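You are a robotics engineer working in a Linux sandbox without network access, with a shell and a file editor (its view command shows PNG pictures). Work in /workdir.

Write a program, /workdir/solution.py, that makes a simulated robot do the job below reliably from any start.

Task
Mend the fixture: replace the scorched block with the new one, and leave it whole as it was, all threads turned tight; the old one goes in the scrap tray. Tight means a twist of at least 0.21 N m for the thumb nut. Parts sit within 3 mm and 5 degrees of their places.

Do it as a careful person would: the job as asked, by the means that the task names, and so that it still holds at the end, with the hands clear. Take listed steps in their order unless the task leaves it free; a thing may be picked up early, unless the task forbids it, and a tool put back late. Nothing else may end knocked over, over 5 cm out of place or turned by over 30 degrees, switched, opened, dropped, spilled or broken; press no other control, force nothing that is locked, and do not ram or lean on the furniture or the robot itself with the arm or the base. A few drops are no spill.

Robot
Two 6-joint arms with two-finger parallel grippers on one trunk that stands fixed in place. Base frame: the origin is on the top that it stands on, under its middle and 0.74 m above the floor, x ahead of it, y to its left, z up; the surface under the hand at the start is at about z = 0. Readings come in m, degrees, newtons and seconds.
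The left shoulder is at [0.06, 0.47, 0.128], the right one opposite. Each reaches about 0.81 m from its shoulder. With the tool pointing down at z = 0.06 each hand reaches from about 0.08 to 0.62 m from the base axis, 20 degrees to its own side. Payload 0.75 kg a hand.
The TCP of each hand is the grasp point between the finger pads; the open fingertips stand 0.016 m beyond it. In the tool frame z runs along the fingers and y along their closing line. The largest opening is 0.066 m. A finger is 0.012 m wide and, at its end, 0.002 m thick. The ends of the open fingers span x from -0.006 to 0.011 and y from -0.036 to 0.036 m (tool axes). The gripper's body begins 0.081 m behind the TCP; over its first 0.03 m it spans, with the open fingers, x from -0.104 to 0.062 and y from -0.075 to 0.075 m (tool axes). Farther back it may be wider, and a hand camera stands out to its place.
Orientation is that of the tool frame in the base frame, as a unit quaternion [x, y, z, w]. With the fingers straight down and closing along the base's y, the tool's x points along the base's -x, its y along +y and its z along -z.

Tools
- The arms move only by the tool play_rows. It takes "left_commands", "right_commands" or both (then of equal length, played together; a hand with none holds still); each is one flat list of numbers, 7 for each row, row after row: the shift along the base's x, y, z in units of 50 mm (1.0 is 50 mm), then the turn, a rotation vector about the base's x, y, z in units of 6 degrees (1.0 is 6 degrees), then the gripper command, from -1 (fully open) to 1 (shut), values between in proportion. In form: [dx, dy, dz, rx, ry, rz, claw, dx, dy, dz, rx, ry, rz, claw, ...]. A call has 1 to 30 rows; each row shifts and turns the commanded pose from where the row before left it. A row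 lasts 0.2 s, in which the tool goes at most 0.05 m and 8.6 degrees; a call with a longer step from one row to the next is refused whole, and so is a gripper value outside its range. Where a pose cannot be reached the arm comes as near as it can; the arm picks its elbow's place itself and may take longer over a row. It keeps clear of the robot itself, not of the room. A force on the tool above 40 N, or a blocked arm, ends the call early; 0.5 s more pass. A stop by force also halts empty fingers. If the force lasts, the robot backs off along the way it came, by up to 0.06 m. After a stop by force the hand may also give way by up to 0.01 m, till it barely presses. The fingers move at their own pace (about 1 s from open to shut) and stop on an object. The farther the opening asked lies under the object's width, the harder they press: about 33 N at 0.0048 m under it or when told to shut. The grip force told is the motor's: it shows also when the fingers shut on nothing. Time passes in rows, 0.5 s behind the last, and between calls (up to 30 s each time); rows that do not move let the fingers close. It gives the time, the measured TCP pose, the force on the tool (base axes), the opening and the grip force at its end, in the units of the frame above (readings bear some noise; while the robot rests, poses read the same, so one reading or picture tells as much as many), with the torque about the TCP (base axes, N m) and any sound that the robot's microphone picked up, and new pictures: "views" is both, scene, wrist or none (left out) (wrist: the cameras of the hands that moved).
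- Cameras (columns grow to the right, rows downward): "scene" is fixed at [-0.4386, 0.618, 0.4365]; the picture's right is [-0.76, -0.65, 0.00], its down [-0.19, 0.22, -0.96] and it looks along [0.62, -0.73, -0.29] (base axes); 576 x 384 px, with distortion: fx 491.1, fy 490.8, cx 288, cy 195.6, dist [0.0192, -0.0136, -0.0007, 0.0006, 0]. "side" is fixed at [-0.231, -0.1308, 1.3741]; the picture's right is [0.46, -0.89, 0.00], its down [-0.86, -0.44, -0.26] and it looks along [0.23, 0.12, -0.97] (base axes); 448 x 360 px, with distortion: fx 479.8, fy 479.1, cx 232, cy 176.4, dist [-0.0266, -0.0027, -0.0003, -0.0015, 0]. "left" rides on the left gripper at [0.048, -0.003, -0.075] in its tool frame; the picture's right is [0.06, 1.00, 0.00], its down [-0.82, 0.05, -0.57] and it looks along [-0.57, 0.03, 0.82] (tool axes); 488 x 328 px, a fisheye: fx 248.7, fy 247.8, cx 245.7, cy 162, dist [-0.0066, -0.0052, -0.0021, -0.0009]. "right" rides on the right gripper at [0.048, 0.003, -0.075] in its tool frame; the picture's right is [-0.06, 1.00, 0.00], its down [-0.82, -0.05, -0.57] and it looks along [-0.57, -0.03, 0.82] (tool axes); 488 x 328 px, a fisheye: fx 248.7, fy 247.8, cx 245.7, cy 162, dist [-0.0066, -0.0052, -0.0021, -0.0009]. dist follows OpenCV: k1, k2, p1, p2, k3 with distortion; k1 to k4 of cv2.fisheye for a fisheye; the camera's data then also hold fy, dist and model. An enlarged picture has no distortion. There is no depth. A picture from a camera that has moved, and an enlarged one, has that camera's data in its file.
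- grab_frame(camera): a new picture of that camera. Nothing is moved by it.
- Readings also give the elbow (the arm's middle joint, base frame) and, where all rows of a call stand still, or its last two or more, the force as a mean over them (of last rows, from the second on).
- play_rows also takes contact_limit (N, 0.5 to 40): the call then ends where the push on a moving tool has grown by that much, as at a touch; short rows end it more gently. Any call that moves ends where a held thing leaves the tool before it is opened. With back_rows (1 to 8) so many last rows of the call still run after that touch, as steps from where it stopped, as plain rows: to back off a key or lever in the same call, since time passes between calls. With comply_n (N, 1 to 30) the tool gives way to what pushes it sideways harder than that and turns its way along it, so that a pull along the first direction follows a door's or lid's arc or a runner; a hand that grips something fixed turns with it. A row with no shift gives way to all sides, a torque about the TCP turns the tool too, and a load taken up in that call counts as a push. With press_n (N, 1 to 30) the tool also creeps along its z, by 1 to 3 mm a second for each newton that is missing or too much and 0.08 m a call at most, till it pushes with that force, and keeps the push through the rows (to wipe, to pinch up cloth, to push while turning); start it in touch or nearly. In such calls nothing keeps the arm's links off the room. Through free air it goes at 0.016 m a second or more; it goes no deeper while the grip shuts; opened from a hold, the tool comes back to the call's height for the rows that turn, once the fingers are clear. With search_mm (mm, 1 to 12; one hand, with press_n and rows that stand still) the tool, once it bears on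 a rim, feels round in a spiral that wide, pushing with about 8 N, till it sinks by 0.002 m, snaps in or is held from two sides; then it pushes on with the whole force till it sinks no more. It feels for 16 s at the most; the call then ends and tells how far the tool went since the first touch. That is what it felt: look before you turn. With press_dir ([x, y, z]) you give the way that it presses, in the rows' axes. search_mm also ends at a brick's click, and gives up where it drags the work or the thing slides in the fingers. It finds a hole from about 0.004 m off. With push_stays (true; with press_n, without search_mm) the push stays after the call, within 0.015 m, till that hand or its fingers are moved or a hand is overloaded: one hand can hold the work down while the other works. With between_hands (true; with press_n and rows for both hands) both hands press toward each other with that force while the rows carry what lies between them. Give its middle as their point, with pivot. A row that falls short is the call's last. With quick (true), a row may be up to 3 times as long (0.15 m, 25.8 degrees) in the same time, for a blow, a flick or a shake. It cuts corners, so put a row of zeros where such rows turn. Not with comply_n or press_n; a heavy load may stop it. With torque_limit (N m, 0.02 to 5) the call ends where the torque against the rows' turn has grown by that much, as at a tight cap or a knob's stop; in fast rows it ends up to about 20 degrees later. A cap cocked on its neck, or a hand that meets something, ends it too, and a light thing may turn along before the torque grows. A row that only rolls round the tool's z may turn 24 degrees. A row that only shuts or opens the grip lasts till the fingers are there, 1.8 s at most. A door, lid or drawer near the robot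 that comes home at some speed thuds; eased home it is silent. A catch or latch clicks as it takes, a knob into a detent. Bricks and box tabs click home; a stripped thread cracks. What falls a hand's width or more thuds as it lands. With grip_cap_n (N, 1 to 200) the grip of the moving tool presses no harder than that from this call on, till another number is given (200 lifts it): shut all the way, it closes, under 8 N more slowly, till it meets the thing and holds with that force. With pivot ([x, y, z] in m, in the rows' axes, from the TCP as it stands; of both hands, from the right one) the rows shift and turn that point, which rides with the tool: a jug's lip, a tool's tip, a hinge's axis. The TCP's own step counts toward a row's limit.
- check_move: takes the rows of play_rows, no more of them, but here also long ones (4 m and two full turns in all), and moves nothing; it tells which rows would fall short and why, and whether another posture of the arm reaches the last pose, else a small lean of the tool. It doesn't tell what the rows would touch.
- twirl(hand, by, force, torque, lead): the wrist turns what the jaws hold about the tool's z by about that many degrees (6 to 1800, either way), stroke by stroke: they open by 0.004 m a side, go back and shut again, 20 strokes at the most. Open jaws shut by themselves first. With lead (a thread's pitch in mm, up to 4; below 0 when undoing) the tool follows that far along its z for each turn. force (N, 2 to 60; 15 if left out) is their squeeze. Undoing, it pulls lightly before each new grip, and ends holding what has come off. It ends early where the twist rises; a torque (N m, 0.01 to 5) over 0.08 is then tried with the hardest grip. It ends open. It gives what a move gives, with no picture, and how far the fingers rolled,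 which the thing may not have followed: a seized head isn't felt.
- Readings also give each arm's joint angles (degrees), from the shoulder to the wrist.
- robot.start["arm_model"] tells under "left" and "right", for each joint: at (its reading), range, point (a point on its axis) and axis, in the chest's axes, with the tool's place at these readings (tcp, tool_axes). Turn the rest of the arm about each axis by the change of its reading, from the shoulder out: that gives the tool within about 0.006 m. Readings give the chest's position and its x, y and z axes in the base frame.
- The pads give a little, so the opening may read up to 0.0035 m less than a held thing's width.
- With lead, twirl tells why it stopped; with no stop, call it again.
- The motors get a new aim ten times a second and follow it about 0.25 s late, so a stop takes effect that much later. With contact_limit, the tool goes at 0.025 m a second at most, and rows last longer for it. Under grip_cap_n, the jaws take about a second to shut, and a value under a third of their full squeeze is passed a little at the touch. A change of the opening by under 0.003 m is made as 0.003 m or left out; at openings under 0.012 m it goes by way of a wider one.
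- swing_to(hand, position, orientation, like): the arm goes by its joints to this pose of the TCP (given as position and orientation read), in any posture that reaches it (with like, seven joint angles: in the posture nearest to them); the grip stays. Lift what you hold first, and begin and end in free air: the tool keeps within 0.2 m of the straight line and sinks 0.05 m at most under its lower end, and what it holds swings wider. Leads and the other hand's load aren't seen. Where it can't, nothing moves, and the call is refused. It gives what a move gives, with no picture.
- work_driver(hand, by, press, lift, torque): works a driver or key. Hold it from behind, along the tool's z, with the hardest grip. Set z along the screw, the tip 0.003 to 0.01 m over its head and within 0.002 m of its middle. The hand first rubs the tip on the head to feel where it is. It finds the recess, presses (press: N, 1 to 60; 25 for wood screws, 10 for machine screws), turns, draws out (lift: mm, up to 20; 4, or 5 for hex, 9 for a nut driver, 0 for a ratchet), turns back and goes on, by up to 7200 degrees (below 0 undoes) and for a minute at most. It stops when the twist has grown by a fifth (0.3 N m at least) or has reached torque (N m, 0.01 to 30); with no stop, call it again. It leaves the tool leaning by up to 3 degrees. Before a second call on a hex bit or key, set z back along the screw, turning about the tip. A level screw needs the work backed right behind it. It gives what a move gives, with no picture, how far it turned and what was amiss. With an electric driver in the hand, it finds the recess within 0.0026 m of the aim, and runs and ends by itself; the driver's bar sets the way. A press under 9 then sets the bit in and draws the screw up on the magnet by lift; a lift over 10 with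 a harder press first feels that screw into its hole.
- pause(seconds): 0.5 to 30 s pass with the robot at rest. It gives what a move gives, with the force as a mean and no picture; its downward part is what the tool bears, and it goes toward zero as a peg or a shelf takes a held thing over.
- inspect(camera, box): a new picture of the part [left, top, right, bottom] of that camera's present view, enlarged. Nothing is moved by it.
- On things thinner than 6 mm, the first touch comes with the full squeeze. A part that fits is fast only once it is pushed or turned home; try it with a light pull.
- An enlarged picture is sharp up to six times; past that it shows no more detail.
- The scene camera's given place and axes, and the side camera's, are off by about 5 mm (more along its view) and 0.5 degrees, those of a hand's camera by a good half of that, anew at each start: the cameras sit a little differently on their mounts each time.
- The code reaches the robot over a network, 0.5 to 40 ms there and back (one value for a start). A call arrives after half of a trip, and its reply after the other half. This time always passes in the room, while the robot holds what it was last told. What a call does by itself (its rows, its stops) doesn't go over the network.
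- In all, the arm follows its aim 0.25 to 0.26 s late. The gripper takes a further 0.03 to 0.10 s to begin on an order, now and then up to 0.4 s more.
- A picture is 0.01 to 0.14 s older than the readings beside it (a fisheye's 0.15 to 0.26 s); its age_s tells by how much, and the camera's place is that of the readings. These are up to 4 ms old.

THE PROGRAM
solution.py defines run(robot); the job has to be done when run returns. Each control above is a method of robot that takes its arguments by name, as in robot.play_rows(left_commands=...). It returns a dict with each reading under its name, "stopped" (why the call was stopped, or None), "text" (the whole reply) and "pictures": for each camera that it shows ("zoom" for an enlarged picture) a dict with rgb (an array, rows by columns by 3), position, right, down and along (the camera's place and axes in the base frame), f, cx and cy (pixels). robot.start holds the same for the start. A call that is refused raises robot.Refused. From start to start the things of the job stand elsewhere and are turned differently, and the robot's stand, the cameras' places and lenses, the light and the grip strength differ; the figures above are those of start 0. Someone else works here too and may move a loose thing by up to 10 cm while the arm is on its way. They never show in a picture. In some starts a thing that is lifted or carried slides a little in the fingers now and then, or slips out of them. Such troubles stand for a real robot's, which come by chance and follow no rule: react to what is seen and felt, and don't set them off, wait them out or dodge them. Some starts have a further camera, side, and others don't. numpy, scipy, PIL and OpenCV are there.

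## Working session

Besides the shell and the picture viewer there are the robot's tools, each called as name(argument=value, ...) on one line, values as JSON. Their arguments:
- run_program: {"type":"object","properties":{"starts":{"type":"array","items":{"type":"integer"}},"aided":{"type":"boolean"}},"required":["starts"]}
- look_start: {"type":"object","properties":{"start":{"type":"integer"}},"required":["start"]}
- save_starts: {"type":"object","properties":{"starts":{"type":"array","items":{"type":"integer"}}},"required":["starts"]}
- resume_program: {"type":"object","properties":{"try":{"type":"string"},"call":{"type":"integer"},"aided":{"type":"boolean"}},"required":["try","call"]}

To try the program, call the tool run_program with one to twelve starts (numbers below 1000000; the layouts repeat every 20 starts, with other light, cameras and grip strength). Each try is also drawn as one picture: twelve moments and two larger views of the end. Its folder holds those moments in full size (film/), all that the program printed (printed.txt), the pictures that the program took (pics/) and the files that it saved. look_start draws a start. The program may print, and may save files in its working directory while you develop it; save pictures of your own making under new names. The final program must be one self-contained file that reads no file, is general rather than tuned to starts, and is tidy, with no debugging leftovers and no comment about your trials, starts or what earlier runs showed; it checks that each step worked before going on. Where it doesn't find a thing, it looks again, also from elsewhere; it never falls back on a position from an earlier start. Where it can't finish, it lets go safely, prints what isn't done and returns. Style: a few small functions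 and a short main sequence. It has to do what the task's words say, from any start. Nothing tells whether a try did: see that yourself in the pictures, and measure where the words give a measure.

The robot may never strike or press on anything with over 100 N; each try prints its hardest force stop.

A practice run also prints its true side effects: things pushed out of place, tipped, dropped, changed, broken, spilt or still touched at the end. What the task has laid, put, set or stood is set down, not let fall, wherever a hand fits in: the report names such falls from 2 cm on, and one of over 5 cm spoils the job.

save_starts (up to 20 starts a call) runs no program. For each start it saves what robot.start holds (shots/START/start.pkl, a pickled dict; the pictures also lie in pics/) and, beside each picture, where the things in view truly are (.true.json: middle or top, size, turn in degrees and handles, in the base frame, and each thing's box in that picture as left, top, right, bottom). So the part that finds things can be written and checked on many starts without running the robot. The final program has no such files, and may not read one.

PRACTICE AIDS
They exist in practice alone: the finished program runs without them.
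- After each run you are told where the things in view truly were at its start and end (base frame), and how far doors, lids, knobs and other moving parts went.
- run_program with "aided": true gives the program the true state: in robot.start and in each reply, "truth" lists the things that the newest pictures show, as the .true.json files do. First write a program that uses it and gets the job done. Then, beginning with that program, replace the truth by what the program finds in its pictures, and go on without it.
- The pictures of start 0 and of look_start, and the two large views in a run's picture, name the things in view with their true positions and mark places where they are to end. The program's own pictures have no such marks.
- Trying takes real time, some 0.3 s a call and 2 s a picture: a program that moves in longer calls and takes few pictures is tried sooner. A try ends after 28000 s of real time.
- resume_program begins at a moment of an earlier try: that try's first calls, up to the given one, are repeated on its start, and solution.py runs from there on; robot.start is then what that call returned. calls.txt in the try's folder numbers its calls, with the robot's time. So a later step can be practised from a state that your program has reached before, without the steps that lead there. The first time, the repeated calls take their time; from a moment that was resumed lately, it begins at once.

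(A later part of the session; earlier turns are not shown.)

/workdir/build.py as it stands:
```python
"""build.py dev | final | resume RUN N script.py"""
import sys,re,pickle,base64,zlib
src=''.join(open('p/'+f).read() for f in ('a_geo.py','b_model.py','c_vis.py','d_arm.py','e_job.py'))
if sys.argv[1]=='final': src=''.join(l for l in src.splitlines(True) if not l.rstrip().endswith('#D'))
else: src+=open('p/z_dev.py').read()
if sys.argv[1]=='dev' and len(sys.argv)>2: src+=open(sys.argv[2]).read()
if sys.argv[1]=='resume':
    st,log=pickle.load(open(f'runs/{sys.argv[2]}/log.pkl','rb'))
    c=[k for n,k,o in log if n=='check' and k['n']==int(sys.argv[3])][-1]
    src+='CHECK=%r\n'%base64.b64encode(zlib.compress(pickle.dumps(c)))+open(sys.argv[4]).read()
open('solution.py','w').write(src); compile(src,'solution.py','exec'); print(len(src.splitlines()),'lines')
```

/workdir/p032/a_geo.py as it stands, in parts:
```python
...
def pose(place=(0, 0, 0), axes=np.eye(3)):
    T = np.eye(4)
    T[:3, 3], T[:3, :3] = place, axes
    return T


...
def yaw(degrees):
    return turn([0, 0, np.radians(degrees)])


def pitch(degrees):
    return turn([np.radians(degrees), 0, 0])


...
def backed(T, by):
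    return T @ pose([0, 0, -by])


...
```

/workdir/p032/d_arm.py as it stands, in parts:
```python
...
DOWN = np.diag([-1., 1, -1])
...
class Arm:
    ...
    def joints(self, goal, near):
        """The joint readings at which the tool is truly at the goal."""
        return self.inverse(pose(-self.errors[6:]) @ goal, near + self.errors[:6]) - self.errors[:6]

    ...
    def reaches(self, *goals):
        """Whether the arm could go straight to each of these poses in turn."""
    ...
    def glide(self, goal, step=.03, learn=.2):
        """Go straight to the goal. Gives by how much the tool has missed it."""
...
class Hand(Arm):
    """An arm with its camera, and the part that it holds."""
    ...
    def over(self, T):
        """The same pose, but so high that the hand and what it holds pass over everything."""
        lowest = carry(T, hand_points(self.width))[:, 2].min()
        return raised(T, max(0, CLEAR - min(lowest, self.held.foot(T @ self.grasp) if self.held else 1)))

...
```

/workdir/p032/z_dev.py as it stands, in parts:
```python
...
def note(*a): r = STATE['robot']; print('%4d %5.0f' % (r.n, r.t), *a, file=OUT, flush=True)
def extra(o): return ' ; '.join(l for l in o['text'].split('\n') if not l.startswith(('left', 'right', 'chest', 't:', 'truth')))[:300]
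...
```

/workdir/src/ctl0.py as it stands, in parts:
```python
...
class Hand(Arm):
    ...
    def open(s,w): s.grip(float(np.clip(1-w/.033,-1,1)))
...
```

run_program(starts=[586,587,571,578,574,572,581,575], aided=true)

```text
start 586: the program ran to its end; ended at 705 s after 598 calls; force stops 0; side effects: tf bridge is still touched; picture: runs/038_start586/film.png
truly, at the start (base frame, m): new block middle [0.127, 0.26, 0.016], turned 149.0 degrees; nest plate middle [0.22, 0.06, 0.073], turned -90.0 degrees; pressure bridge middle [0.22, 0.06, 0.099], turned -90.0 degrees; spacer sleeve middle [0.22, 0.128, 0.09], turned -90.0 degrees; thrust collar middle [0.22, 0.128, 0.121], turned -90.0 degrees; spacer sleeve middle [0.22, -0.008, 0.09], turned -90.0 degrees; thrust collar middle [0.22, -0.008, 0.121], turned -90.0 degrees; thumb nut middle [0.22, 0.128, 0.134], turned -90.0 degrees; thumb nut middle [0.22, -0.008, 0.134], turned -90.0 degrees; scorched block middle [0.22, 0.06, 0.06], turned -90.0 degrees; scrap bin top [0.316, -0.248, 0.004], turned -92.0 degrees; leaflet middle [0.495, 0.108, 0.133], turned -72.0 degrees; scrap tray middle [0.316, -0.248, 0.023], turned -92.0 degrees
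truly, at the end (base frame, m): new block middle [0.127, 0.26, 0.016], turned 149.0 degrees; nest plate middle [0.22, 0.06, 0.074], turned -90.0 degrees; pressure bridge middle [0.22, 0.06, 0.127], turned -90.0 degrees; spacer sleeve middle [0.22, 0.128, 0.09], turned -90.0 degrees; thrust collar middle [0.195, 0.299, 0.005], turned -165.0 degrees; spacer sleeve middle [0.22, -0.008, 0.09], turned -90.0 degrees; thrust collar middle [0.162, -0.154, 0.005], turned -90.0 degrees; thumb nut middle [0.106, 0.17, 0.009], turned -79.0 degrees; thumb nut middle [0.131, -0.096, 0.009], turned 86.0 degrees; scorched block middle [0.22, 0.06, 0.061], turned -90.0 degrees; scrap bin top [0.316, -0.248, 0.004], turned -92.0 degrees; leaflet middle [0.495, 0.108, 0.133], turned -72.0 degrees; scrap tray middle [0.316, -0.248, 0.023], turned -92.0 degrees
CRASH ringing(at_height(line, catch + 9 * MM)), .015); hand.look()
                                                                      ~~~~~~~~~^^
  File "solution.py", line 943, in look
    raise Mishap("the fixture does not look as it should")
<run_path>.Mishap: the fixture does not look as it should

real 1311 s

start 587: the program ran to its end; ended at 1172 s after 1032 calls; force stops 0; side effects: none; picture: runs/038_start587/film.png
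truly, at the start (base frame, m): new block middle [0.191, 0.307, 0.016], turned 81.0 degrees; nest plate middle [0.22, -0.04, 0.073], turned -90.0 degrees; pressure bridge middle [0.22, -0.04, 0.099], turned -90.0 degrees; spacer sleeve middle [0.22, 0.028, 0.09], turned -90.0 degrees; thrust collar middle [0.22, 0.028, 0.121], turned -90.0 degrees; spacer sleeve middle [0.22, -0.108, 0.09], turned -90.0 degrees; thrust collar middle [0.22, -0.108, 0.121], turned -90.0 degrees; thumb nut middle [0.22, 0.028, 0.134], turned -90.0 degrees; thumb nut middle [0.22, -0.108, 0.134], turned -90.0 degrees; scorched block middle [0.22, -0.04, 0.06], turned -90.0 degrees; scrap bin top [0.243, -0.383, 0.004], turned -52.0 degrees; scrap tray middle [0.243, -0.383, 0.023], turned -52.0 degrees; leaflet middle [0.499, 0.09, 0.133], turned -103.0 degrees
truly, at the end (base frame, m): new block middle [0.191, 0.307, 0.016], turned 81.0 degrees; nest plate middle [0.074, -0.131, 0.007], turned -90.0 degrees; pressure bridge middle [-0.015, -0.181, 0.018], turned -89.0 degrees; spacer sleeve middle [0.236, 0.169, 0.015], turned -89.0 degrees; thrust collar middle [0.166, 0.179, 0.005], turned -89.0 degrees; spacer sleeve middle [0.156, -0.19, 0.015], turned -89.0 degrees; thrust collar middle [0.255, -0.229, 0.005], turned -119.0 degrees; thumb nut middle [0.136, 0.118, 0.009], turned 47.0 degrees; thumb nut middle [0.155, -0.249, 0.009], turned 91.0 degrees; scorched block middle [0.22, -0.04, 0.061], turned -90.0 degrees; scrap bin top [0.243, -0.383, 0.004], turned -52.0 degrees; scrap tray middle [0.243, -0.383, 0.023], turned -52.0 degrees
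real 2406 s

start 571: the program ran to its end; ended at 1090 s after 956 calls; force stops 0; side effects: none; picture: runs/038_start571/film.png
truly, at the start (base frame, m): new block middle [0.238, 0.178, 0.016], turned 61.0 degrees; nest plate middle [0.17, 0.01, 0.073], turned -90.0 degrees; pressure bridge middle [0.17, 0.01, 0.099], turned -90.0 degrees; spacer sleeve middle [0.17, 0.078, 0.09], turned -90.0 degrees; thrust collar middle [0.17, 0.078, 0.121], turned -90.0 degrees; spacer sleeve middle [0.17, -0.058, 0.09], turned -90.0 degrees; thrust collar middle [0.17, -0.058, 0.121], turned -90.0 degrees; thumb nut middle [0.17, 0.078, 0.134], turned -90.0 degrees; thumb nut middle [0.17, -0.058, 0.134], turned -90.0 degrees; scorched block middle [0.17, 0.01, 0.06], turned -90.0 degrees; scrap bin top [0.19, -0.25, 0.004], turned -83.0 degrees; leaflet middle [0.442, -0.04, 0.133], turned -96.0 degrees; scrap tray middle [0.19, -0.25, 0.023], turned -83.0 degrees
truly, at the end (base frame, m): new block middle [0.238, 0.178, 0.016], turned 61.0 degrees; nest plate middle [0.017, 0.175, 0.007], turned -90.0 degrees; pressure bridge middle [0.126, 0.244, 0.018], turned -90.0 degrees; spacer sleeve middle [0.298, 0.1, 0.015], turned -90.0 degrees; thrust collar middle [0.246, 0.339, 0.005], turned -90.0 degrees; spacer sleeve middle [-0.011, -0.2, 0.015], turned -89.0 degrees; thrust collar middle [0.05, -0.22, 0.005], turned -85.0 degrees; thumb nut middle [0.215, 0.28, 0.009], turned 48.0 degrees; thumb nut middle [0.037, -0.149, 0.009], turned 81.0 degrees; scorched block middle [0.17, 0.01, 0.061], turned -90.0 degrees; scrap bin top [0.19, -0.25, 0.004], turned -83.0 degrees; scrap tray middle [0.19, -0.25, 0.023], turned -83.0 degrees
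Mishap: stopped in row 5 (right hand): the held thing left the tool; the commanded pose is now the measured one
real 2087 s

start 578: the program ran to its end; ended at 1371 s after 1313 calls; force stops 0; side effects: none; picture: runs/038_start578/film.png
truly, at the start (base frame, m): new block middle [0.27, 0.237, 0.016], turned -142.0 degrees; nest plate middle [0.27, 0.01, 0.073], turned -90.0 degrees; pressure bridge middle [0.27, 0.01, 0.099], turned -90.0 degrees; spacer sleeve middle [0.27, 0.078, 0.09], turned -90.0 degrees; thrust collar middle [0.27, 0.078, 0.121], turned -90.0 degrees; spacer sleeve middle [0.27, -0.058, 0.09], turned -90.0 degrees; thrust collar middle [0.27, -0.058, 0.121], turned -90.0 degrees; thumb nut middle [0.27, 0.078, 0.134], turned -90.0 degrees; thumb nut middle [0.27, -0.058, 0.134], turned -90.0 degrees; scorched block middle [0.27, 0.01, 0.06], turned -90.0 degrees; scrap bin top [0.235, -0.333, 0.004], turned -73.0 degrees; leaflet middle [0.546, -0.004, 0.133], turned -91.0 degrees; scrap tray middle [0.235, -0.333, 0.023], turned -73.0 degrees
truly, at the end (base frame, m): new block middle [0.27, 0.237, 0.016], turned -142.0 degrees; nest plate middle [0.126, 0.088, 0.007], turned -91.0 degrees; pressure bridge middle [0.025, 0.175, 0.018], turned -91.0 degrees; spacer sleeve middle [0.168, -0.204, 0.015], turned 99.0 degrees; thrust collar middle [0.196, 0.168, 0.005], turned -90.0 degrees; spacer sleeve middle [0.081, -0.393, 0.01], turned 1.0 degrees; thrust collar middle [0.139, -0.085, 0.005], turned -90.0 degrees; thumb nut middle [0.156, 0.237, 0.009], turned 31.0 degrees; thumb nut middle [0.187, -0.145, 0.009], turned 88.0 degrees; scorched block middle [0.27, 0.01, 0.061], turned -90.0 degrees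; scrap bin top [0.235, -0.333, 0.004], turned -73.0 degrees; scrap tray middle [0.235, -0.333, 0.023], turned -73.0 degrees; leaflet middle [0.546, -0.004, 0.133], turned -91.0 degrees
Mishap: stopped in row 5 (right hand): the held thing left the tool; the commanded pose is now the measured one
Mishap: the sleeve is not to be found
Mishap: the sleeve is not to be found
real 2887 s

start 574: the program ran to its end; ended at 1205 s after 1080 calls; force stops 0; side effects: none; picture: runs/038_start574/film.png
truly, at the start (base frame, m): new block middle [0.305, 0.245, 0.016], turned -135.0 degrees; nest plate middle [0.22, -0.04, 0.073], turned -90.0 degrees; pressure bridge middle [0.22, -0.04, 0.099], turned -90.0 degrees; spacer sleeve middle [0.22, 0.028, 0.09], turned -90.0 degrees; thrust collar middle [0.22, 0.028, 0.121], turned -90.0 degrees; spacer sleeve middle [0.22, -0.108, 0.09], turned -90.0 degrees; thrust collar middle [0.22, -0.108, 0.121], turned -90.0 degrees; thumb nut middle [0.22, 0.028, 0.134], turned -90.0 degrees; thumb nut middle [0.22, -0.108, 0.134], turned -90.0 degrees; scorched block middle [0.22, -0.04, 0.06], turned -90.0 degrees; scrap bin top [0.249, -0.276, 0.004], turned -61.0 degrees; leaflet middle [0.509, -0.113, 0.133], turned -86.0 degrees; scrap tray middle [0.249, -0.276, 0.023], turned -61.0 degrees
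truly, at the end (base frame, m): new block middle [0.305, 0.245, 0.016], turned -135.0 degrees; nest plate middle [0.097, -0.179, 0.007], turned -91.0 degrees; pressure bridge middle [-0.005, -0.178, 0.018], turned -90.0 degrees; spacer sleeve middle [0.26, 0.131, 0.015], turned -75.0 degrees; thrust collar middle [0.221, 0.18, 0.005], turned -90.0 degrees; spacer sleeve middle [-0.089, -0.158, 0.015], turned -90.0 degrees; thrust collar middle [0.328, -0.39, 0.005], turned -75.0 degrees; thumb nut middle [0.139, 0.112, 0.009], turned 45.0 degrees; thumb nut middle [-0.064, -0.298, 0.009], turned 75.0 degrees; scorched block middle [0.22, -0.04, 0.061], turned -90.0 degrees; scrap bin top [0.249, -0.276, 0.004], turned -61.0 degrees; scrap tray middle [0.249, -0.276, 0.023], turned -61.0 degrees; leaflet middle [0.509, -0.113, 0.133], turned -86.0 degrees
real 2431 s

start 572: the program ran to its end; ended at 1078 s after 946 calls; force stops 0; side effects: none; picture: runs/038_start572/film.png
truly, at the start (base frame, m): new block middle [0.254, 0.192, 0.016], turned 21.0 degrees; nest plate middle [0.22, 0.01, 0.073], turned -90.0 degrees; pressure bridge middle [0.22, 0.01, 0.099], turned -90.0 degrees; spacer sleeve middle [0.22, 0.078, 0.09], turned -90.0 degrees; thrust collar middle [0.22, 0.078, 0.121], turned -90.0 degrees; spacer sleeve middle [0.22, -0.058, 0.09], turned -90.0 degrees; thrust collar middle [0.22, -0.058, 0.121], turned -90.0 degrees; thumb nut middle [0.22, 0.078, 0.134], turned -90.0 degrees; thumb nut middle [0.22, -0.058, 0.134], turned -90.0 degrees; scorched block middle [0.22, 0.01, 0.06], turned -90.0 degrees; scrap bin top [0.294, -0.209, 0.004], turned -106.0 degrees; scrap tray middle [0.294, -0.209, 0.023],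 turned -106.0 degrees; leaflet middle [0.535, 0.118, 0.133], turned -91.0 degrees
truly, at the end (base frame, m): new block middle [0.254, 0.192, 0.016], turned 21.0 degrees; nest plate middle [0.266, 0.367, 0.007], turned -60.0 degrees; pressure bridge middle [-0.009, 0.174, 0.018], turned -90.0 degrees; spacer sleeve middle [0.163, 0.167, 0.015], turned -105.0 degrees; thrust collar middle [0.232, 0.268, 0.005], turned -90.0 degrees; spacer sleeve middle [0.073, -0.144, 0.015], turned -90.0 degrees; thrust collar middle [0.152, -0.213, 0.005], turned -91.0 degrees; thumb nut middle [0.163, 0.236, 0.009], turned 38.0 degrees; thumb nut middle [0.142, -0.143, 0.009], turned 84.0 degrees; scorched block middle [0.22, 0.01, 0.061], turned -90.0 degrees; scrap bin top [0.294, -0.209, 0.004], turned -106.0 degrees; scrap tray middle [0.294, -0.209, 0.023], turned -106.0 degrees; leaflet middle [0.535, 0.118, 0.133], turned -91.0 degrees
real 2009 s

start 581: the program ran to its end; ended at 1269 s after 1091 calls; force stops 0; side effects: none; picture: runs/038_start581/film.png
truly, at the start (base frame, m): new block middle [0.173, 0.275, 0.016], turned 63.0 degrees; nest plate middle [0.22, 0.06, 0.073], turned -90.0 degrees; pressure bridge middle [0.22, 0.06, 0.099], turned -90.0 degrees; spacer sleeve middle [0.22, 0.128, 0.09], turned -90.0 degrees; thrust collar middle [0.22, 0.128, 0.121], turned -90.0 degrees; spacer sleeve middle [0.22, -0.008, 0.09], turned -90.0 degrees; thrust collar middle [0.22, -0.008, 0.121], turned -90.0 degrees; thumb nut middle [0.22, 0.128, 0.134], turned -90.0 degrees; thumb nut middle [0.22, -0.008, 0.134], turned -90.0 degrees; scorched block middle [0.22, 0.06, 0.06], turned -90.0 degrees; scrap bin top [0.194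, -0.243, 0.004], turned -109.0 degrees; leaflet middle [0.507, 0.207, 0.133], turned -82.0 degrees; scrap tray middle [0.194, -0.243, 0.023], turned -109.0 degrees
truly, at the end (base frame, m): new block middle [0.173, 0.275, 0.016], turned 63.0 degrees; nest plate middle [0.063, 0.15, 0.007], turned -90.0 degrees; pressure bridge middle [-0.021, 0.249, 0.018], turned -106.0 degrees; spacer sleeve middle [0.142, 0.201, 0.015], turned -90.0 degrees; thrust collar middle [0.253, 0.25, 0.005], turned -60.0 degrees; spacer sleeve middle [0.242, -0.108, 0.015], turned -120.0 degrees; thrust collar middle [0.083, -0.147, 0.005], turned -90.0 degrees; thumb nut middle [0.252, 0.341, 0.009], turned 43.0 degrees; thumb nut middle [0.123, -0.086, 0.009], turned 85.0 degrees; scorched block middle [0.22, 0.06, 0.061], turned -90.0 degrees; scrap bin top [0.194, -0.243, 0.004], turned -109.0 degrees; scrap tray middle [0.194, -0.243, 0.023], turned -109.0 degrees; leaflet middle [0.507, 0.207, 0.133], turned -82.0 degrees
real 2749 s

start 575: the program ran to its end; ended at 1171 s after 1072 calls; force stops 0; side effects: none; picture: runs/038_start575/film.png
truly, at the start (base frame, m): new block middle [0.34, 0.11, 0.016], turned -55.0 degrees; nest plate middle [0.27, -0.04, 0.073], turned -90.0 degrees; pressure bridge middle [0.27, -0.04, 0.099], turned -90.0 degrees; spacer sleeve middle [0.27, 0.028, 0.09], turned -90.0 degrees; thrust collar middle [0.27, 0.028, 0.121], turned -90.0 degrees; spacer sleeve middle [0.27, -0.108, 0.09], turned -90.0 degrees; thrust collar middle [0.27, -0.108, 0.121], turned -90.0 degrees; thumb nut middle [0.27, 0.028, 0.134], turned -90.0 degrees; thumb nut middle [0.27, -0.108, 0.134], turned -90.0 degrees; scorched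 block middle [0.27, -0.04, 0.06], turned -90.0 degrees; scrap bin top [0.242, -0.33, 0.004], turned -72.0 degrees; scrap tray middle [0.242, -0.33, 0.023], turned -72.0 degrees; leaflet middle [0.562, 0.0, 0.133], turned -76.0 degrees
truly, at the end (base frame, m): new block middle [0.34, 0.11, 0.016], turned -55.0 degrees; nest plate middle [0.13, -0.075, 0.007], turned -91.0 degrees; pressure bridge middle [0.028, -0.164, 0.018], turned -90.0 degrees; spacer sleeve middle [0.141, 0.066, 0.015], turned -91.0 degrees; thrust collar middle [0.261, 0.185, 0.005], turned -91.0 degrees; spacer sleeve middle [-0.033, -0.272, 0.015], turned -120.0 degrees; thrust collar middle [0.119, -0.223, 0.005], turned -90.0 degrees; thumb nut middle [0.191, 0.115, 0.009], turned 35.0 degrees; thumb nut middle [0.189, -0.194, 0.009], turned 92.0 degrees; scorched block middle [0.27, -0.04, 0.061], turned -90.0 degrees; scrap bin top [0.242, -0.33, 0.004], turned -72.0 degrees; scrap tray middle [0.242, -0.33, 0.023], turned -72.0 degrees; leaflet middle [0.562, 0.0, 0.133], turned -76.0 degrees
real 2251 s
```

```bash
cd /workdir && python3 build.py final && python3 - <<'EOF'
import glob,collections
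R=collections.defaultdict(list)
for f in sorted(glob.glob('runs/038_*/out.txt')):
    for l in open(f,errors='ignore'):
        if 'RESULT' in l:
            w=l.split(); R[w[3],w[4]].append(w[5])
for k in sorted(R): print(k,' '.join(R[k]))
EOF
```

```text
1505 lines
('bridge', 'A') 1 99 6 2 6 1 1 1 99 1 99 1 5 1 99
('bridge', 'B') 3 1 free 1 6 99 3 6 1 1 free 1 99 4 3
('bridge', 'F') 99 6 99 free 99 99 99 1 2 99 99 99 1 99 99 free
('bridge', 'G') 1 1 1 free 1 free 3 6 4 1 5 5 1 99 1 1
('plate', 'A') 3 1 free 2 1 8 1 7 2 free 1 2 3 5
('plate', 'B') 1 2 1 2 3 1 6 99 1 2 1 1 1 1
('plate', 'F') 99 1 99 99 1 2 7 1 1 99 99 99 99 99
('plate', 'G') 1 8 1 1 1 1 1 1 1 1 7 7 99 1
('sleeve', 'A') 1 free free free free free free
('sleeve', 'B') free free free free free free free
('sleeve', 'F') 1 1 1 1 free free 1
('sleeve', 'G') 1 1 1 1 free free 1
```

```bash
cd /workdir && grep -a -v "glide\|stroke" runs/038_start578/out.txt | awk '/MISHAP/{f=1} f' | head -90 | cut -c1-190; ls runs/038_start578/s*.jpg; sed -n 175,300p p/c_vis.py
```

```text
 686   788 MISHAP stopped in row 5 (right hand): the held thing left the tool; the commanded pose is now the measured one
 686   788 ===== mishap right sleeve
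 687   788     truth spacer sleeve [0.205, 0.288, 0.015] -89.0 0 [0.0, 0.03]
 687   788     truth spacer sleeve [0.107, -0.391, 0.01] -177.0 91 [-0.001, 0.021]
 692   793  chosen right 0.000 [ 109.7 -154.8  195. ] lean 0 heading -90 refused 0
 696   795  identify sleeve match 0.05 gain 0 [109.8 -98.   34.1] tilt 0 from [ 109.7 -139.8   15. ]
 702   799    spot 0.00 [ 202. -266.   15.]
 702   799    spot 0.00 [200. -74.  15.]
 702   799    spot 0.00 [ 202. -456.   15.]
 708   803    spot 0.00 [ 272. -116.   15.]
 708   803    spot 0.00 [ 284. -106.   15.]
 708   803    spot 0.00 [ 270. -100.   15.]
 714   807    spot 0.00 [ 208. -278.   15.]
 714   807    spot 0.00 [206. -94.  15.]
 714   807    spot 0.00 [ 200. -474.   15.]
 720   811    spot 0.00 [ 200. -280.   15.]
 720   811    spot 0.00 [ 196. -474.   15.]
 720   811    spot 0.00 [204. -94.  15.]
 726   815    spot 0.07 [200. 300.  15.]
 728   816  identify sleeve match 0.69 gain 583 [202.8 274.7  29.1] tilt 1 from [199.6 274.7  36.5]
 728   816    spot 0.03 [206. 286.  15.]
 728   816    spot 0.02 [216. 298.  15.]
 731   820  chosen left 0.000 [202.8 289.7 209.1] lean 0 heading 90 refused 0
 735   822  identify sleeve match 0.95 gain 101 [200.  292.1  15.6] tilt 0 from [202.8 274.7  29.1]
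 743   829    spot 0.09 [ 164. -322.   15.]
 745   830  identify sleeve match 0.00 gain -1 [ 159.2 -353.7   28.7] tilt 0 from [ 150.9 -318.7   35.1]
 745   830    spot 0.02 [ 170. -308.   15.]
 745   830    spot 0.02 [ 170. -336.   15.]
 751   837    spot 0.00 [-180. -550.   15.]
 751   837    spot 0.00 [-180. -550.   15.]
 751   837    spot 0.00 [-180. -550.   15.]
 757   842    spot 0.00 [-180. -550.   15.]
 757   842    spot 0.00 [-180. -550.   15.]
 757   842    spot 0.00 [-180. -550.   15.]
 763   846    spot 0.00 [-180. -550.   15.]
 763   846    spot 0.00 [-180. -550.   15.]
 763   846    spot 0.00 [-180. -550.   15.]
 765   847  chosen right -4.000 [ 100.1 -151.3  195. ] lean 0 heading -130 refused 0
 769   851  identify sleeve match 0.03 gain 0 [ 134.9 -116.3   48.7] tilt 0 from [ 109.7 -139.8   15. ]
 777   857    spot 0.00 [190. 288.  15.]
 777   857    spot 0.00 [204. 294.  15.]
 777   857    spot 0.00 [192. 304.  15.]
 783   860    spot 0.00 [-180. -550.   15.]
 783   860    spot 0.00 [-180. -550.   15.]
 783   860    spot 0.00 [-180. -550.   15.]
 789   864    spot 0.00 [190. 284.  15.]
 789   864    spot 0.00 [204. 290.  15.]
 789   864    spot 0.00 [192. 300.  15.]
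 795   868    spot 0.07 [196. 290.  15.]
 797   869  identify sleeve match 0.00 gain 0 [198.6 283.3  44.6] tilt 0 from [197.9 283.9  41.4]
 797   869    spot 0.03 [210. 284.  15.]
 797   869    spot 0.02 [198. 274.  15.]
 803   873    spot 0.00 [-72.  20.  15.]
 803   873    spot 0.00 [-58.  26.  15.]
 803   873    spot 0.00 [-72.  36.  15.]
 809   878    spot 0.03 [182. 280.  15.]
 809   878    spot 0.02 [192. 292.  15.]
 809   878    spot 0.01 [176. 294.  15.]
 815   884    spot 0.15 [194. 288.  15.]
 817   885  identify sleeve match 0.84 gain 293 [202.  289.7  17.6] tilt 0 from [207.  289.5  40.1]
 817   885    spot 0.10 [208. 294.  15.]
 817   885    spot 0.04 [196. 304.  15.]
 818   885  chosen left 0.000 [202.  304.7 197.6] lean 0 heading 90 refused 0
 822   890  identify sleeve match 0.75 gain 183 [199.4 291.6  12.8] tilt 0 from [202.  289.7  17.6]
 824   892  identify sleeve match 0.82 gain 147 [199.5 290.9  11.9] tilt 179 from [199.4 291.6  12.8]
 830   898    spot 0.00 [-180. -550.   15.]
 830   898    spot 0.00 [-180. -550.   15.]
 830   898    spot 0.00 [-180. -550.   15.]
 836   902    spot 0.04 [194. 288.  15.]
 836   902    spot 0.01 [208. 282.  15.]
 836   902    spot 0.01 [196. 272.  15.]
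 836   902 MISHAP the sleeve is not to be found
 836   902 ===== mishap right sleeve
 837   902     truth spacer sleeve [0.205, 0.288, 0.015] -89.0 0 [0.0, 0.03]
 837   902     truth spacer sleeve [0.081, -0.393, 0.01] 1.0 90 [-0.004, 0.023]
 841   907  chosen right -4.000 [ 119.4 -151.3  195. ] lean 0 heading -50 refused 0
 845   911  identify sleeve match 0.00 gain -4 [  72.  -158.4   20.2] tilt 0 from [ 109.7 -139.8   15. ]
 851   914    spot 0.00 [-84.   6.  15.]
 851   914    spot 0.00 [-72.  16.  15.]
 851   914    spot 0.00 [-86.  22.  15.]
 857   919    spot 0.00 [ 206. -276.   15.]
 857   919    spot 0.00 [ 202. -474.   15.]
 857   919    spot 0.00 [204. -94.  15.]
 863   923    spot 0.00 [ 206. -280.   15.]
 863   923    spot 0.00 [ 198. -474.   15.]
 863   923    spot 0.00 [202. -94.  15.]
 869   926    spot 0.00 [ 204. -270.   15.]
 869   926    spot 0.00 [198. -74.  15.]
 869   926    spot 0.00 [ 206. -456.   15.]
 875   930    spot 0.11 [202. 300.  15.]
runs/038_start578/s0687.jpg
runs/038_start578/s0837.jpg
runs/038_start578/s0982.jpg

def likeness(view, tints, scene, aims, shifts):
    """How alike the picture and the model look round the aims, for each shift of the model."""
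    eye = view.T[:3, 3]
    rays = unit(aims - eye)
    depth, colour = cast(scene, eye, rays)
    points = eye + rays * np.minimum(depth, np.abs(eye[2] / rays[:, 2]))[:, None]
    seen = sample(tints, view.project(points + shifts[:, None]), cv2.BORDER_CONSTANT)
    seen, wanted = (v - v.mean(-2, keepdims=True) for v in (seen, np.nan_to_num(tint(colour))))
    return 2 * (seen * wanted).sum((1, 2)) / ((seen ** 2).sum((1, 2)) + (wanted ** 2).sum() + 1e-6)


def misfit(difference):
    return np.log1p(((difference / [.15, .15, .15]) ** 2).sum(-1))


def novelty(view, scene):
    """The tints of the picture, and what is left of them when the scene is taken away."""
    n, near = len(view.image), np.ones((3, 3))
    rays = view.rays(grid(np.arange(2, n, 4), np.arange(2, n, 4))[:, :2])
    model = tint(cast(scene, view.T[:3, 3], rays)[1])
    model[cast(view.fingers, view.T[:3, 3], rays)[0] < 1] = np.nan
    model = model.reshape(n // 4, -1, 3)
    low, high = (s * cv2.resize(cv2.dilate(np.nan_to_num(s * model, nan=9), near), (n, n)) for s in SIDES)
    tints = tint(cv2.GaussianBlur(view.image, (0, 0), 1))
    bare = ((np.abs(low) + np.abs(high)).sum(2) < .01) & (misfit(tints) < 2)
    share = cv2.blur(1. * bare, (120, 120)) + .02
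    tints -= cv2.blur(tints * bare[..., None], (120, 120)) / share[..., None]
    return tints, tints - np.clip(tints, low, high)


def likely_spots(view, scene, part):
    """Up to three spots that have the part's colour and size, where the scene has not."""
    eye, (tints, rest) = view.T[:3, 3], novelty(view, scene)
    wanted = tint(part.solids[0].colour)
    unlike = np.min([misfit(tints - k * wanted) for k in (.6, .8, 1, 1.2)], 0)
    evidence = np.clip(misfit(rest) - unlike, 0, 1) / (1 + 4 * unlike ** 2 / (1 + misfit(wanted) ** 2))
    xs, ys = np.arange(-.18, .6, 2 * MM), np.arange(-.55, .55, 2 * MM)
    places = (grid(xs, ys) + part.middle).reshape(len(ys), -1, 3)
    plan = sample(evidence.astype("f4"), view.project(places), cv2.BORDER_CONSTANT)
    steps = np.arange(-50, 51) * 2 * MM
    score = np.zeros_like(plan)
    for a in range(0, 180, 15):
        out = (np.abs(grid(steps, steps) @ yaw(a)) - part.size)[:, :2].max(1).reshape(101, -1)
        inner, border = out < 0, np.abs(out - .012) < .004
        score = np.maximum(score, cv2.filter2D(plan, -1, inner / inner.sum() - border / border.sum()))
    score *= norm((places - eye)[..., :2], axis=2) < .4
    for least in (.05, .15, .15):
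        k = np.unravel_index(score.argmax(), score.shape)
        way = places[k] - eye
        note('   spot %.2f' % score[k], mm(places[k]))  #D
        if score[k] > least:
            yield eye + unit(way) * min(cast(scene, eye, unit(way)[None])[0][0] - part.middle[2], norm(way))
        score *= norm(places - places[k], axis=2) > 1.5 * part.size[1]


def likely_places(view, shape, size, turns, scene):
    """Up to five poses on the table at which the picture looks most like the shape."""
    tints = cv2.GaussianBlur(novelty(view, scene)[1].astype("f4").clip(-1.2, 1.2), (0, 0), 2.5)
    aims = np.random.default_rng(0).uniform([-1, -1, 0], 1, (250, 3)) * (1.2 * size + [.006, .006, 0])
    steps = np.linspace(-.04, .04, int(.24 / min(size[0], .03)), endpoint=False)
    shifts, found = grid(steps, steps), []
    for cell in grid(np.arange(-.14, .6, .08), np.arange(-.48, .49, .08)):
        if view.shows(view.project(cell + shifts)).any() and norm((cell - view.T[:3, 3])[:2]) < .5:
            for R in turns:
                T = pose(cell, R)
                score = likeness(view, tints, placed(shape, T), carry(T, aims), shifts)
                found.append((score.max(), pose(cell + shifts[score.argmax()], R)))
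    places = []
    view.scores = []  #D
    for score, T in sorted(found, key=lambda item: -item[0]):
        apart = (norm((T - P)[:3, 3]) > .6 * size[1] * (T[:, 0] @ P[:, 0]) ** 2 for P in places)
        if score > .2 and all(apart):
            if len(places) < 5: note('   cand', mm(T[:3, 3]), round(heading(T)), '%.2f' % score); view.scores.append(score)  #D
            places.append(T)
    return places[:5]


class Patch:
    """What a view shows round a place, beside what the known scene leads one to expect there."""

    def __init__(self, view, scene, middle, radius):
        steps = np.linspace(-radius, radius, 98)
        uv = view.project(middle + grid(steps, steps) @ view.T[:3, :3].T)
        self.eye, self.rays = view.T[:3, 3], view.rays(uv)
        depth, colour = cast(view.fingers + scene, self.eye, self.rays)
        self.depth, self.known = depth * view.shows(uv), tint(colour)
        image = cv2.GaussianBlur(view.image, (0, 0), .3 + .3 * norm(uv[1] - uv[0]))
        self.seen = tint(sample(image, uv[None])[0])
        self.seen -= np.nanmedian(np.vstack([self.seen - self.known, [0, 0, 0]]), 0).clip(-.15, .15)

    def painted(self, things, every=1):
        depth, colour = cast(things, self.eye, self.rays[::every])
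        return np.where((depth < self.depth[::every])[:, None], tint(colour), self.known[::every])

    def colour_gain(self, things):
        """How much better the colours agree with these things added. What is too dark may be in shadow."""
        without, added = (misfit(d - np.minimum(d, 0) * [.4, 0, 0])
                          for d in self.seen[::4] - [self.known[::4], self.painted(things, 4)])
        return np.nansum(without - added)

    def detail_gain(self, things):
        """How much better the fine pattern agrees with these things added, whatever its contrast."""
        layers = np.c_[self.seen, self.known, self.painted(things)].reshape(98, 98, 9)
        ripples = cv2.GaussianBlur(layers, (3, 3), 1) - cv2.GaussianBlur(layers, (7, 7), 2.5)
        ripples = ripples.reshape(-1, 3, 3) * [1, .5, .5]
        seen, without, added = (ripples / np.hypot(norm(ripples, axis=2), .025)[..., None]).transpose(1, 2, 0)
        busier = norm(added, axis=0) - norm(without, axis=0)
        return np.nansum(((added - without) * seen).sum(0) - .2 * busier)


def explain(patch, part, guesses, sigma, rng):
    """Search at random, from the best of these guesses on, for the pose that best explains the patch."""
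    def tried(T):
        return patch.colour_gain([(part.solids, T)]) + 1e5 * min(0, part.foot(T) + .008), T
    gain, T = max(map(tried, guesses), key=first)
    for scale in np.geomspace(1, .12, 200):
        step = rng.normal(0, sigma) * scale * (rng.random(6) < .6)
        gain, T = max((gain, T), tried(nudge(step, carry(T, part.middle)) @ T), key=first)
    return T


def identify(view, room, part, middle):
    """The pose of the part if it lies, anyhow, near that middle; otherwise None."""
    def judged(T, sigma):
        D, match = fit(view, [(part.solids, T)], view.fingers + room.scene, carry(T, part.middle), sigma)
```

View /workdir/runs/038_start578/film.png

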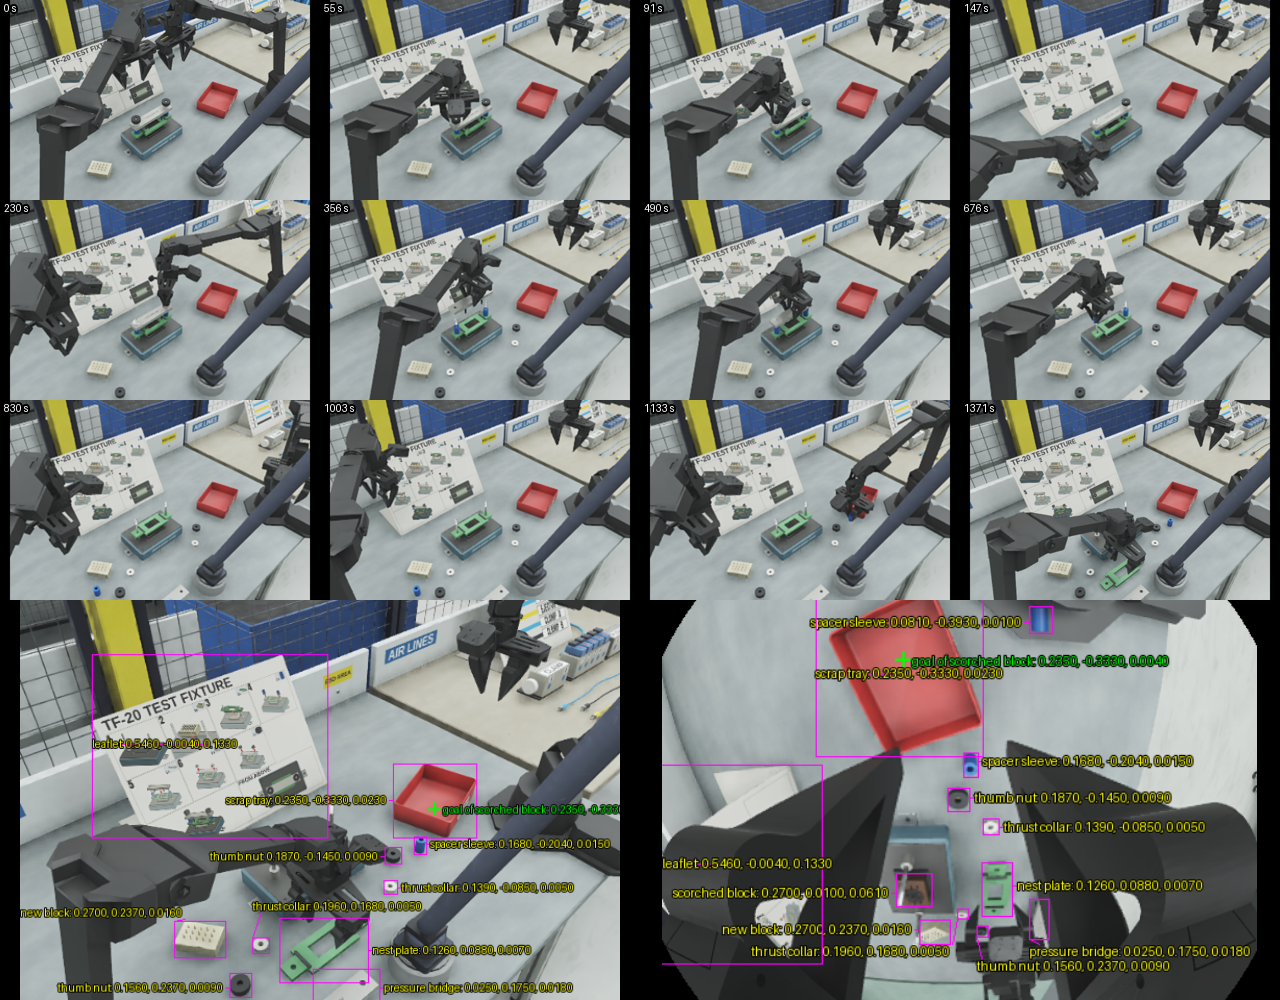

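```bash
cd /workdir && grep -a -B6 -m1 MISHAP runs/038_start578/out.txt | cut -c1-200; sed -n 296,330p p/c_vis.py; cat > tmp/x10.py <<'EOF'

def _run(robot):
    parts = []
    hands = left, right = [Hand(robot, name, parts) for name in ("left", "right")]
    left.other, right.other = right, left
    STATE.update(hands=hands)
    left.glide(left.home); hand = right; hand.glide(hand.home)
    robot.grab_frame(camera='right')
    hand.glide(hand.hub)
    for r, b in ((.08, 75), (.092, 59), (.11, 60), (.13, 60)):
        place = np.array([.06, -.47, .012]) + r * yaw(b)[:, 0]
        for lean, a in product((0, 15, 30, 42), (0, 90, 180)):
            axes = yaw(b) @ pitch(lean) @ yaw(a) @ DOWN
            goal = pose(place, axes); above = hand.over(backed(goal, .035))
            n = len(robot.log); ok = hand.reaches(above, goal)
            q = hand.joints(goal, hand.joints(above, hand.q))
            note('R', r, lean, a, ok, np.degrees(q).round(), extra(robot.log[-1][2])[:150] if len(robot.log) > n else 'limits')
    note(np.degrees(hand.limits))
EOF
python3 build.py dev tmp/x10.py
```

```text
 682   784  measure sleeve 0.79 moved [ 0.   1.4 -0.9] [ 0.4 -0.   0. ] at [264.6 -55.9 158.8]
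 682   784    grasp [-1.4 -0.  21.9] [ 0.4 -0. ] 0.0179
 683   784  chosen right 0.024 [ 110.  -141.2   22. ] lean 0 heading -89 refused 0
 685   787    glide [-154.5  -83.9   -0.8] miss [ 0.6 -0.2  1.3] z 181.3 F [0.9, 4.2, 1.3]
 686   788 STOPPED stopped in row 5 (right hand): the held thing left the tool; the commanded pose is now the measured one | heard: thud ; stopped in row 5 (right hand): the held thing left the tool; 
 686   788    glide [  -0.6    0.2 -129.3] miss [-0.3  0.2 56.6] z 108.5 F [-0.6, 1.2, 1.4]
 686   788 MISHAP stopped in row 5 (right hand): the held thing left the tool; the commanded pose is now the measured one

def identify(view, room, part, middle):
    """The pose of the part if it lies, anyhow, near that middle; otherwise None."""
    def judged(T, sigma):
        D, match = fit(view, [(part.solids, T)], view.fingers + room.scene, carry(T, part.middle), sigma)
        T = D @ T
        gain = patch.detail_gain([(part.solids, T)])
        afloat = max(room.below(carry(T, part.points)), -part.foot(T))
        askew = 6 < slant(T[2, 2]) % 90 < 84
        return gain * match * (1 - .1 * askew) / (1 + (afloat / .025) ** 2), T, match, gain

    patch, rng, found = Patch(view, room.scene, middle, part.size[1] + .02), np.random.default_rng(0), []
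    for lie in part.lies:
        guesses = [part.posed(rng.normal(middle, .005), yaw(a) @ lie) for a in range(0, 360, 6)]
        level = explain(patch, part, guesses, spread(9, 9, 0, 15), rng)
        found += [judged(level, spread(4, 6, .7, 6)),
                  judged(explain(patch, part, [level], spread(6, 6, 15, 10), rng), spread(3, 6, 5, 5))]
    best = max(found, key=first)[1]
    found += [judged(part.turned(best, turn(np.pi * axis)), spread(1, 2, 1, 1)) for axis in np.eye(3)]
    _, T, match, gain = max(found, key=first)
    note(' identify', part.name, 'match %.2f gain %d' % (match, gain), mm(carry(T, part.middle)), 'tilt %d' % slant(T[2, 2]), 'from', mm(middle)); view.last = [(view.project(outline(view, [(part.solids, T)], view.fingers + room.scene)[0]), [0] * 9999, [1] * 9999)]  #D
    return T if match > .5 and gain > 150 and part.foot(T) > -.016 else None


1612 lines
```

run_program(starts=[578], aided=true)

```text
start 578: the program ran to its end; ended at 11 s after 39 calls; force stops 0; side effects: none; picture: runs/039_start578/film.png
truly, at the start (base frame, m): new block middle [0.27, 0.237, 0.016], turned -142.0 degrees; nest plate middle [0.27, 0.01, 0.073], turned -90.0 degrees; pressure bridge middle [0.27, 0.01, 0.099], turned -90.0 degrees; spacer sleeve middle [0.27, 0.078, 0.09], turned -90.0 degrees; thrust collar middle [0.27, 0.078, 0.121], turned -90.0 degrees; spacer sleeve middle [0.27, -0.058, 0.09], turned -90.0 degrees; thrust collar middle [0.27, -0.058, 0.121], turned -90.0 degrees; thumb nut middle [0.27, 0.078, 0.134], turned -90.0 degrees; thumb nut middle [0.27, -0.058, 0.134], turned -90.0 degrees; scorched block middle [0.27, 0.01, 0.06], turned -90.0 degrees; scrap bin top [0.235, -0.333, 0.004], turned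 -73.0 degrees; leaflet middle [0.546, -0.004, 0.133], turned -91.0 degrees; scrap tray middle [0.235, -0.333, 0.023], turned -73.0 degrees
truly, at the end (base frame, m): new block middle [0.27, 0.237, 0.016], turned -142.0 degrees; nest plate middle [0.27, 0.01, 0.073], turned -90.0 degrees; pressure bridge middle [0.27, 0.01, 0.099], turned -90.0 degrees; spacer sleeve middle [0.27, 0.078, 0.09], turned -90.0 degrees; thrust collar middle [0.27, 0.078, 0.121], turned -90.0 degrees; spacer sleeve middle [0.27, -0.058, 0.09], turned -90.0 degrees; thrust collar middle [0.27, -0.058, 0.121], turned -90.0 degrees; thumb nut middle [0.27, 0.078, 0.134], turned -90.0 degrees; thumb nut middle [0.27, -0.058, 0.134], turned -90.0 degrees; scorched block middle [0.27, 0.01, 0.06], turned -90.0 degrees; scrap bin top [0.235, -0.333, 0.004], turned -73.0 degrees; scrap tray middle [0.235, -0.333, 0.023], turned -73.0 degrees
real 39 s
```

```bash
cd /workdir && python3 build.py final && cut -c11-230 runs/039_start578/out.txt | grep -v TEXT; ls runs/039_start578/pics
```

```text
1505 lines
    glide [-106.9  270.1    6.8] miss [ 0.  -0.1  0.6] z 300.6 F [1.4, -2.8, 2.2]
    glide [ -99.2 -247.     6.9] miss [ 0.6 -1.3  2.3] z 302.3 F [0.9, 1.3, 1.8]
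    glide [-30.6 101.3 -32.3] miss [-0.5  0.1  0.6] z 270.6 F [-0.5, -2.0, -2.7]
 R 0.08 0 0 False [ 75. -44. 169.   0.  54.  -0.] 
 R 0.08 0 90 False [ 75. -44. 169.  -0.  54. -90.] 
 R 0.08 0 180 False [ 75. -44. 169.  -0.  54. 180.] limits
 R 0.08 15 0 False [ 42. -36. 168.  15.  57. -42.] 
 R 0.08 15 90 False [  42.  -36.  168.   15.   57. -132.] 
 R 0.08 15 180 False [ 42. -36. 168.  15.  57. 138.] 
 R 0.08 30 0 False [ 24. -19. 164.  21.  61. -66.] 
 R 0.08 30 90 False [  24.  -20.  164.   21.   61. -156.] 
 R 0.08 30 180 False [ 24. -20. 164.  21.  61. 114.] 
 R 0.08 42 0 False [ 16.  -6. 161.  22.  64. -76.] 
 R 0.08 42 90 False [  16.   -6.  161.   22.   64. -166.] 
 R 0.08 42 180 False [ 16.  -6. 161.  22.  64. 104.] 
 R 0.092 0 0 False [ 59. -39. 168.   0.  51.  -0.] 
 R 0.092 0 90 False [ 59. -39. 168.  -0.  51. -90.] 
 R 0.092 0 180 False [  59.  -39.  168.   -0.   51. -180.] limits
 R 0.092 15 0 False [ 30. -32. 166.  16.  55. -40.] 
 R 0.092 15 90 False [  30.  -32.  166.   16.   55. -130.] 
 R 0.092 15 180 False [  30.  -32.  166.   16.   55. -220.] limits
 R 0.092 30 0 False [ 12. -18. 163.  23.  60. -64.] 
 R 0.092 30 90 False [  12.  -18.  163.   23.   60. -154.] 
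 R 0.092 30 180 False [  12.  -18.  163.   23.   60. -244.] limits
 R 0.092 42 0 False [  4.  -5. 159.  25.  64. -74.] 
 R 0.092 42 90 False [   4.   -5.  160.   25.   64. -164.] 
 R 0.092 42 180 False [   4.   -5.  160.   25.   64. -254.] limits
 R 0.11 0 0 False [ 60. -33. 165.   0.  48.  -0.] 
 R 0.11 0 90 False [ 60. -33. 165.  -0.  48. -90.] 
 R 0.11 0 180 False [  60.  -33.  165.   -0.   48. -180.] limits
 R 0.11 15 0 False [ 35. -27. 164.  17.  52. -37.] 
 R 0.11 15 90 False [  35.  -28.  164.   17.   52. -127.] 
 R 0.11 15 180 False [  35.  -28.  164.   17.   52. -217.] limits
 R 0.11 30 0 False [ 18. -15. 161.  26.  58. -61.] 
 R 0.11 30 90 False [  18.  -15.  161.   26.   58. -151.] 
 R 0.11 30 180 False [  18.  -15.  161.   26.   58. -241.] limits
 R 0.11 42 0 False [  9.  -3. 157.  28.  64. -72.] 
 R 0.11 42 90 False [   9.   -3.  157.   28.   64. -162.] 
 R 0.11 42 180 False [   9.   -3.  157.   28.   64. -252.] limits
 R 0.13 0 0 False [ 60. -27. 162.   0.  45.  -0.] 
 R 0.13 0 90 False [ 60. -27. 162.  -0.  45. -90.] 
 R 0.13 0 180 False [  60.  -27.  162.   -0.   45. -180.] limits
 R 0.13 15 0 False [ 38. -23. 161.  18.  49. -35.] 
 R 0.13 15 90 False [  38.  -23.  161.   18.   49. -125.] 
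 R 0.13 15 180 False [  38.  -23.  161.   19.   49. -215.] limits
 R 0.13 30 0 False [ 22. -12. 158.  28.  57. -58.] 
 R 0.13 30 90 False [  22.  -12.  158.   28.   57. -148.] 
 R 0.13 30 180 False [  22.  -12.  158.   28.   57. -238.] limits
 R 0.13 42 0 False [ 14.  -1. 155.  32.  63. -70.] 
 R 0.13 42 90 False [  14.   -1.  155.   32.   63. -160.] 
 R 0.13 42 180 False [  14.   -1.  155.   32.   63. -250.] limits
 [[-172.14 -101.14    4.86 -172.14   18.91 -172.14]
  67.14  175.14  172.14  123.14  172.14]]
000_left.json
000_left.png
000_right.json
000_right.png
000_scene.json
000_scene.png
000_side.json
000_side.png
004_right.json
004_right.png
```

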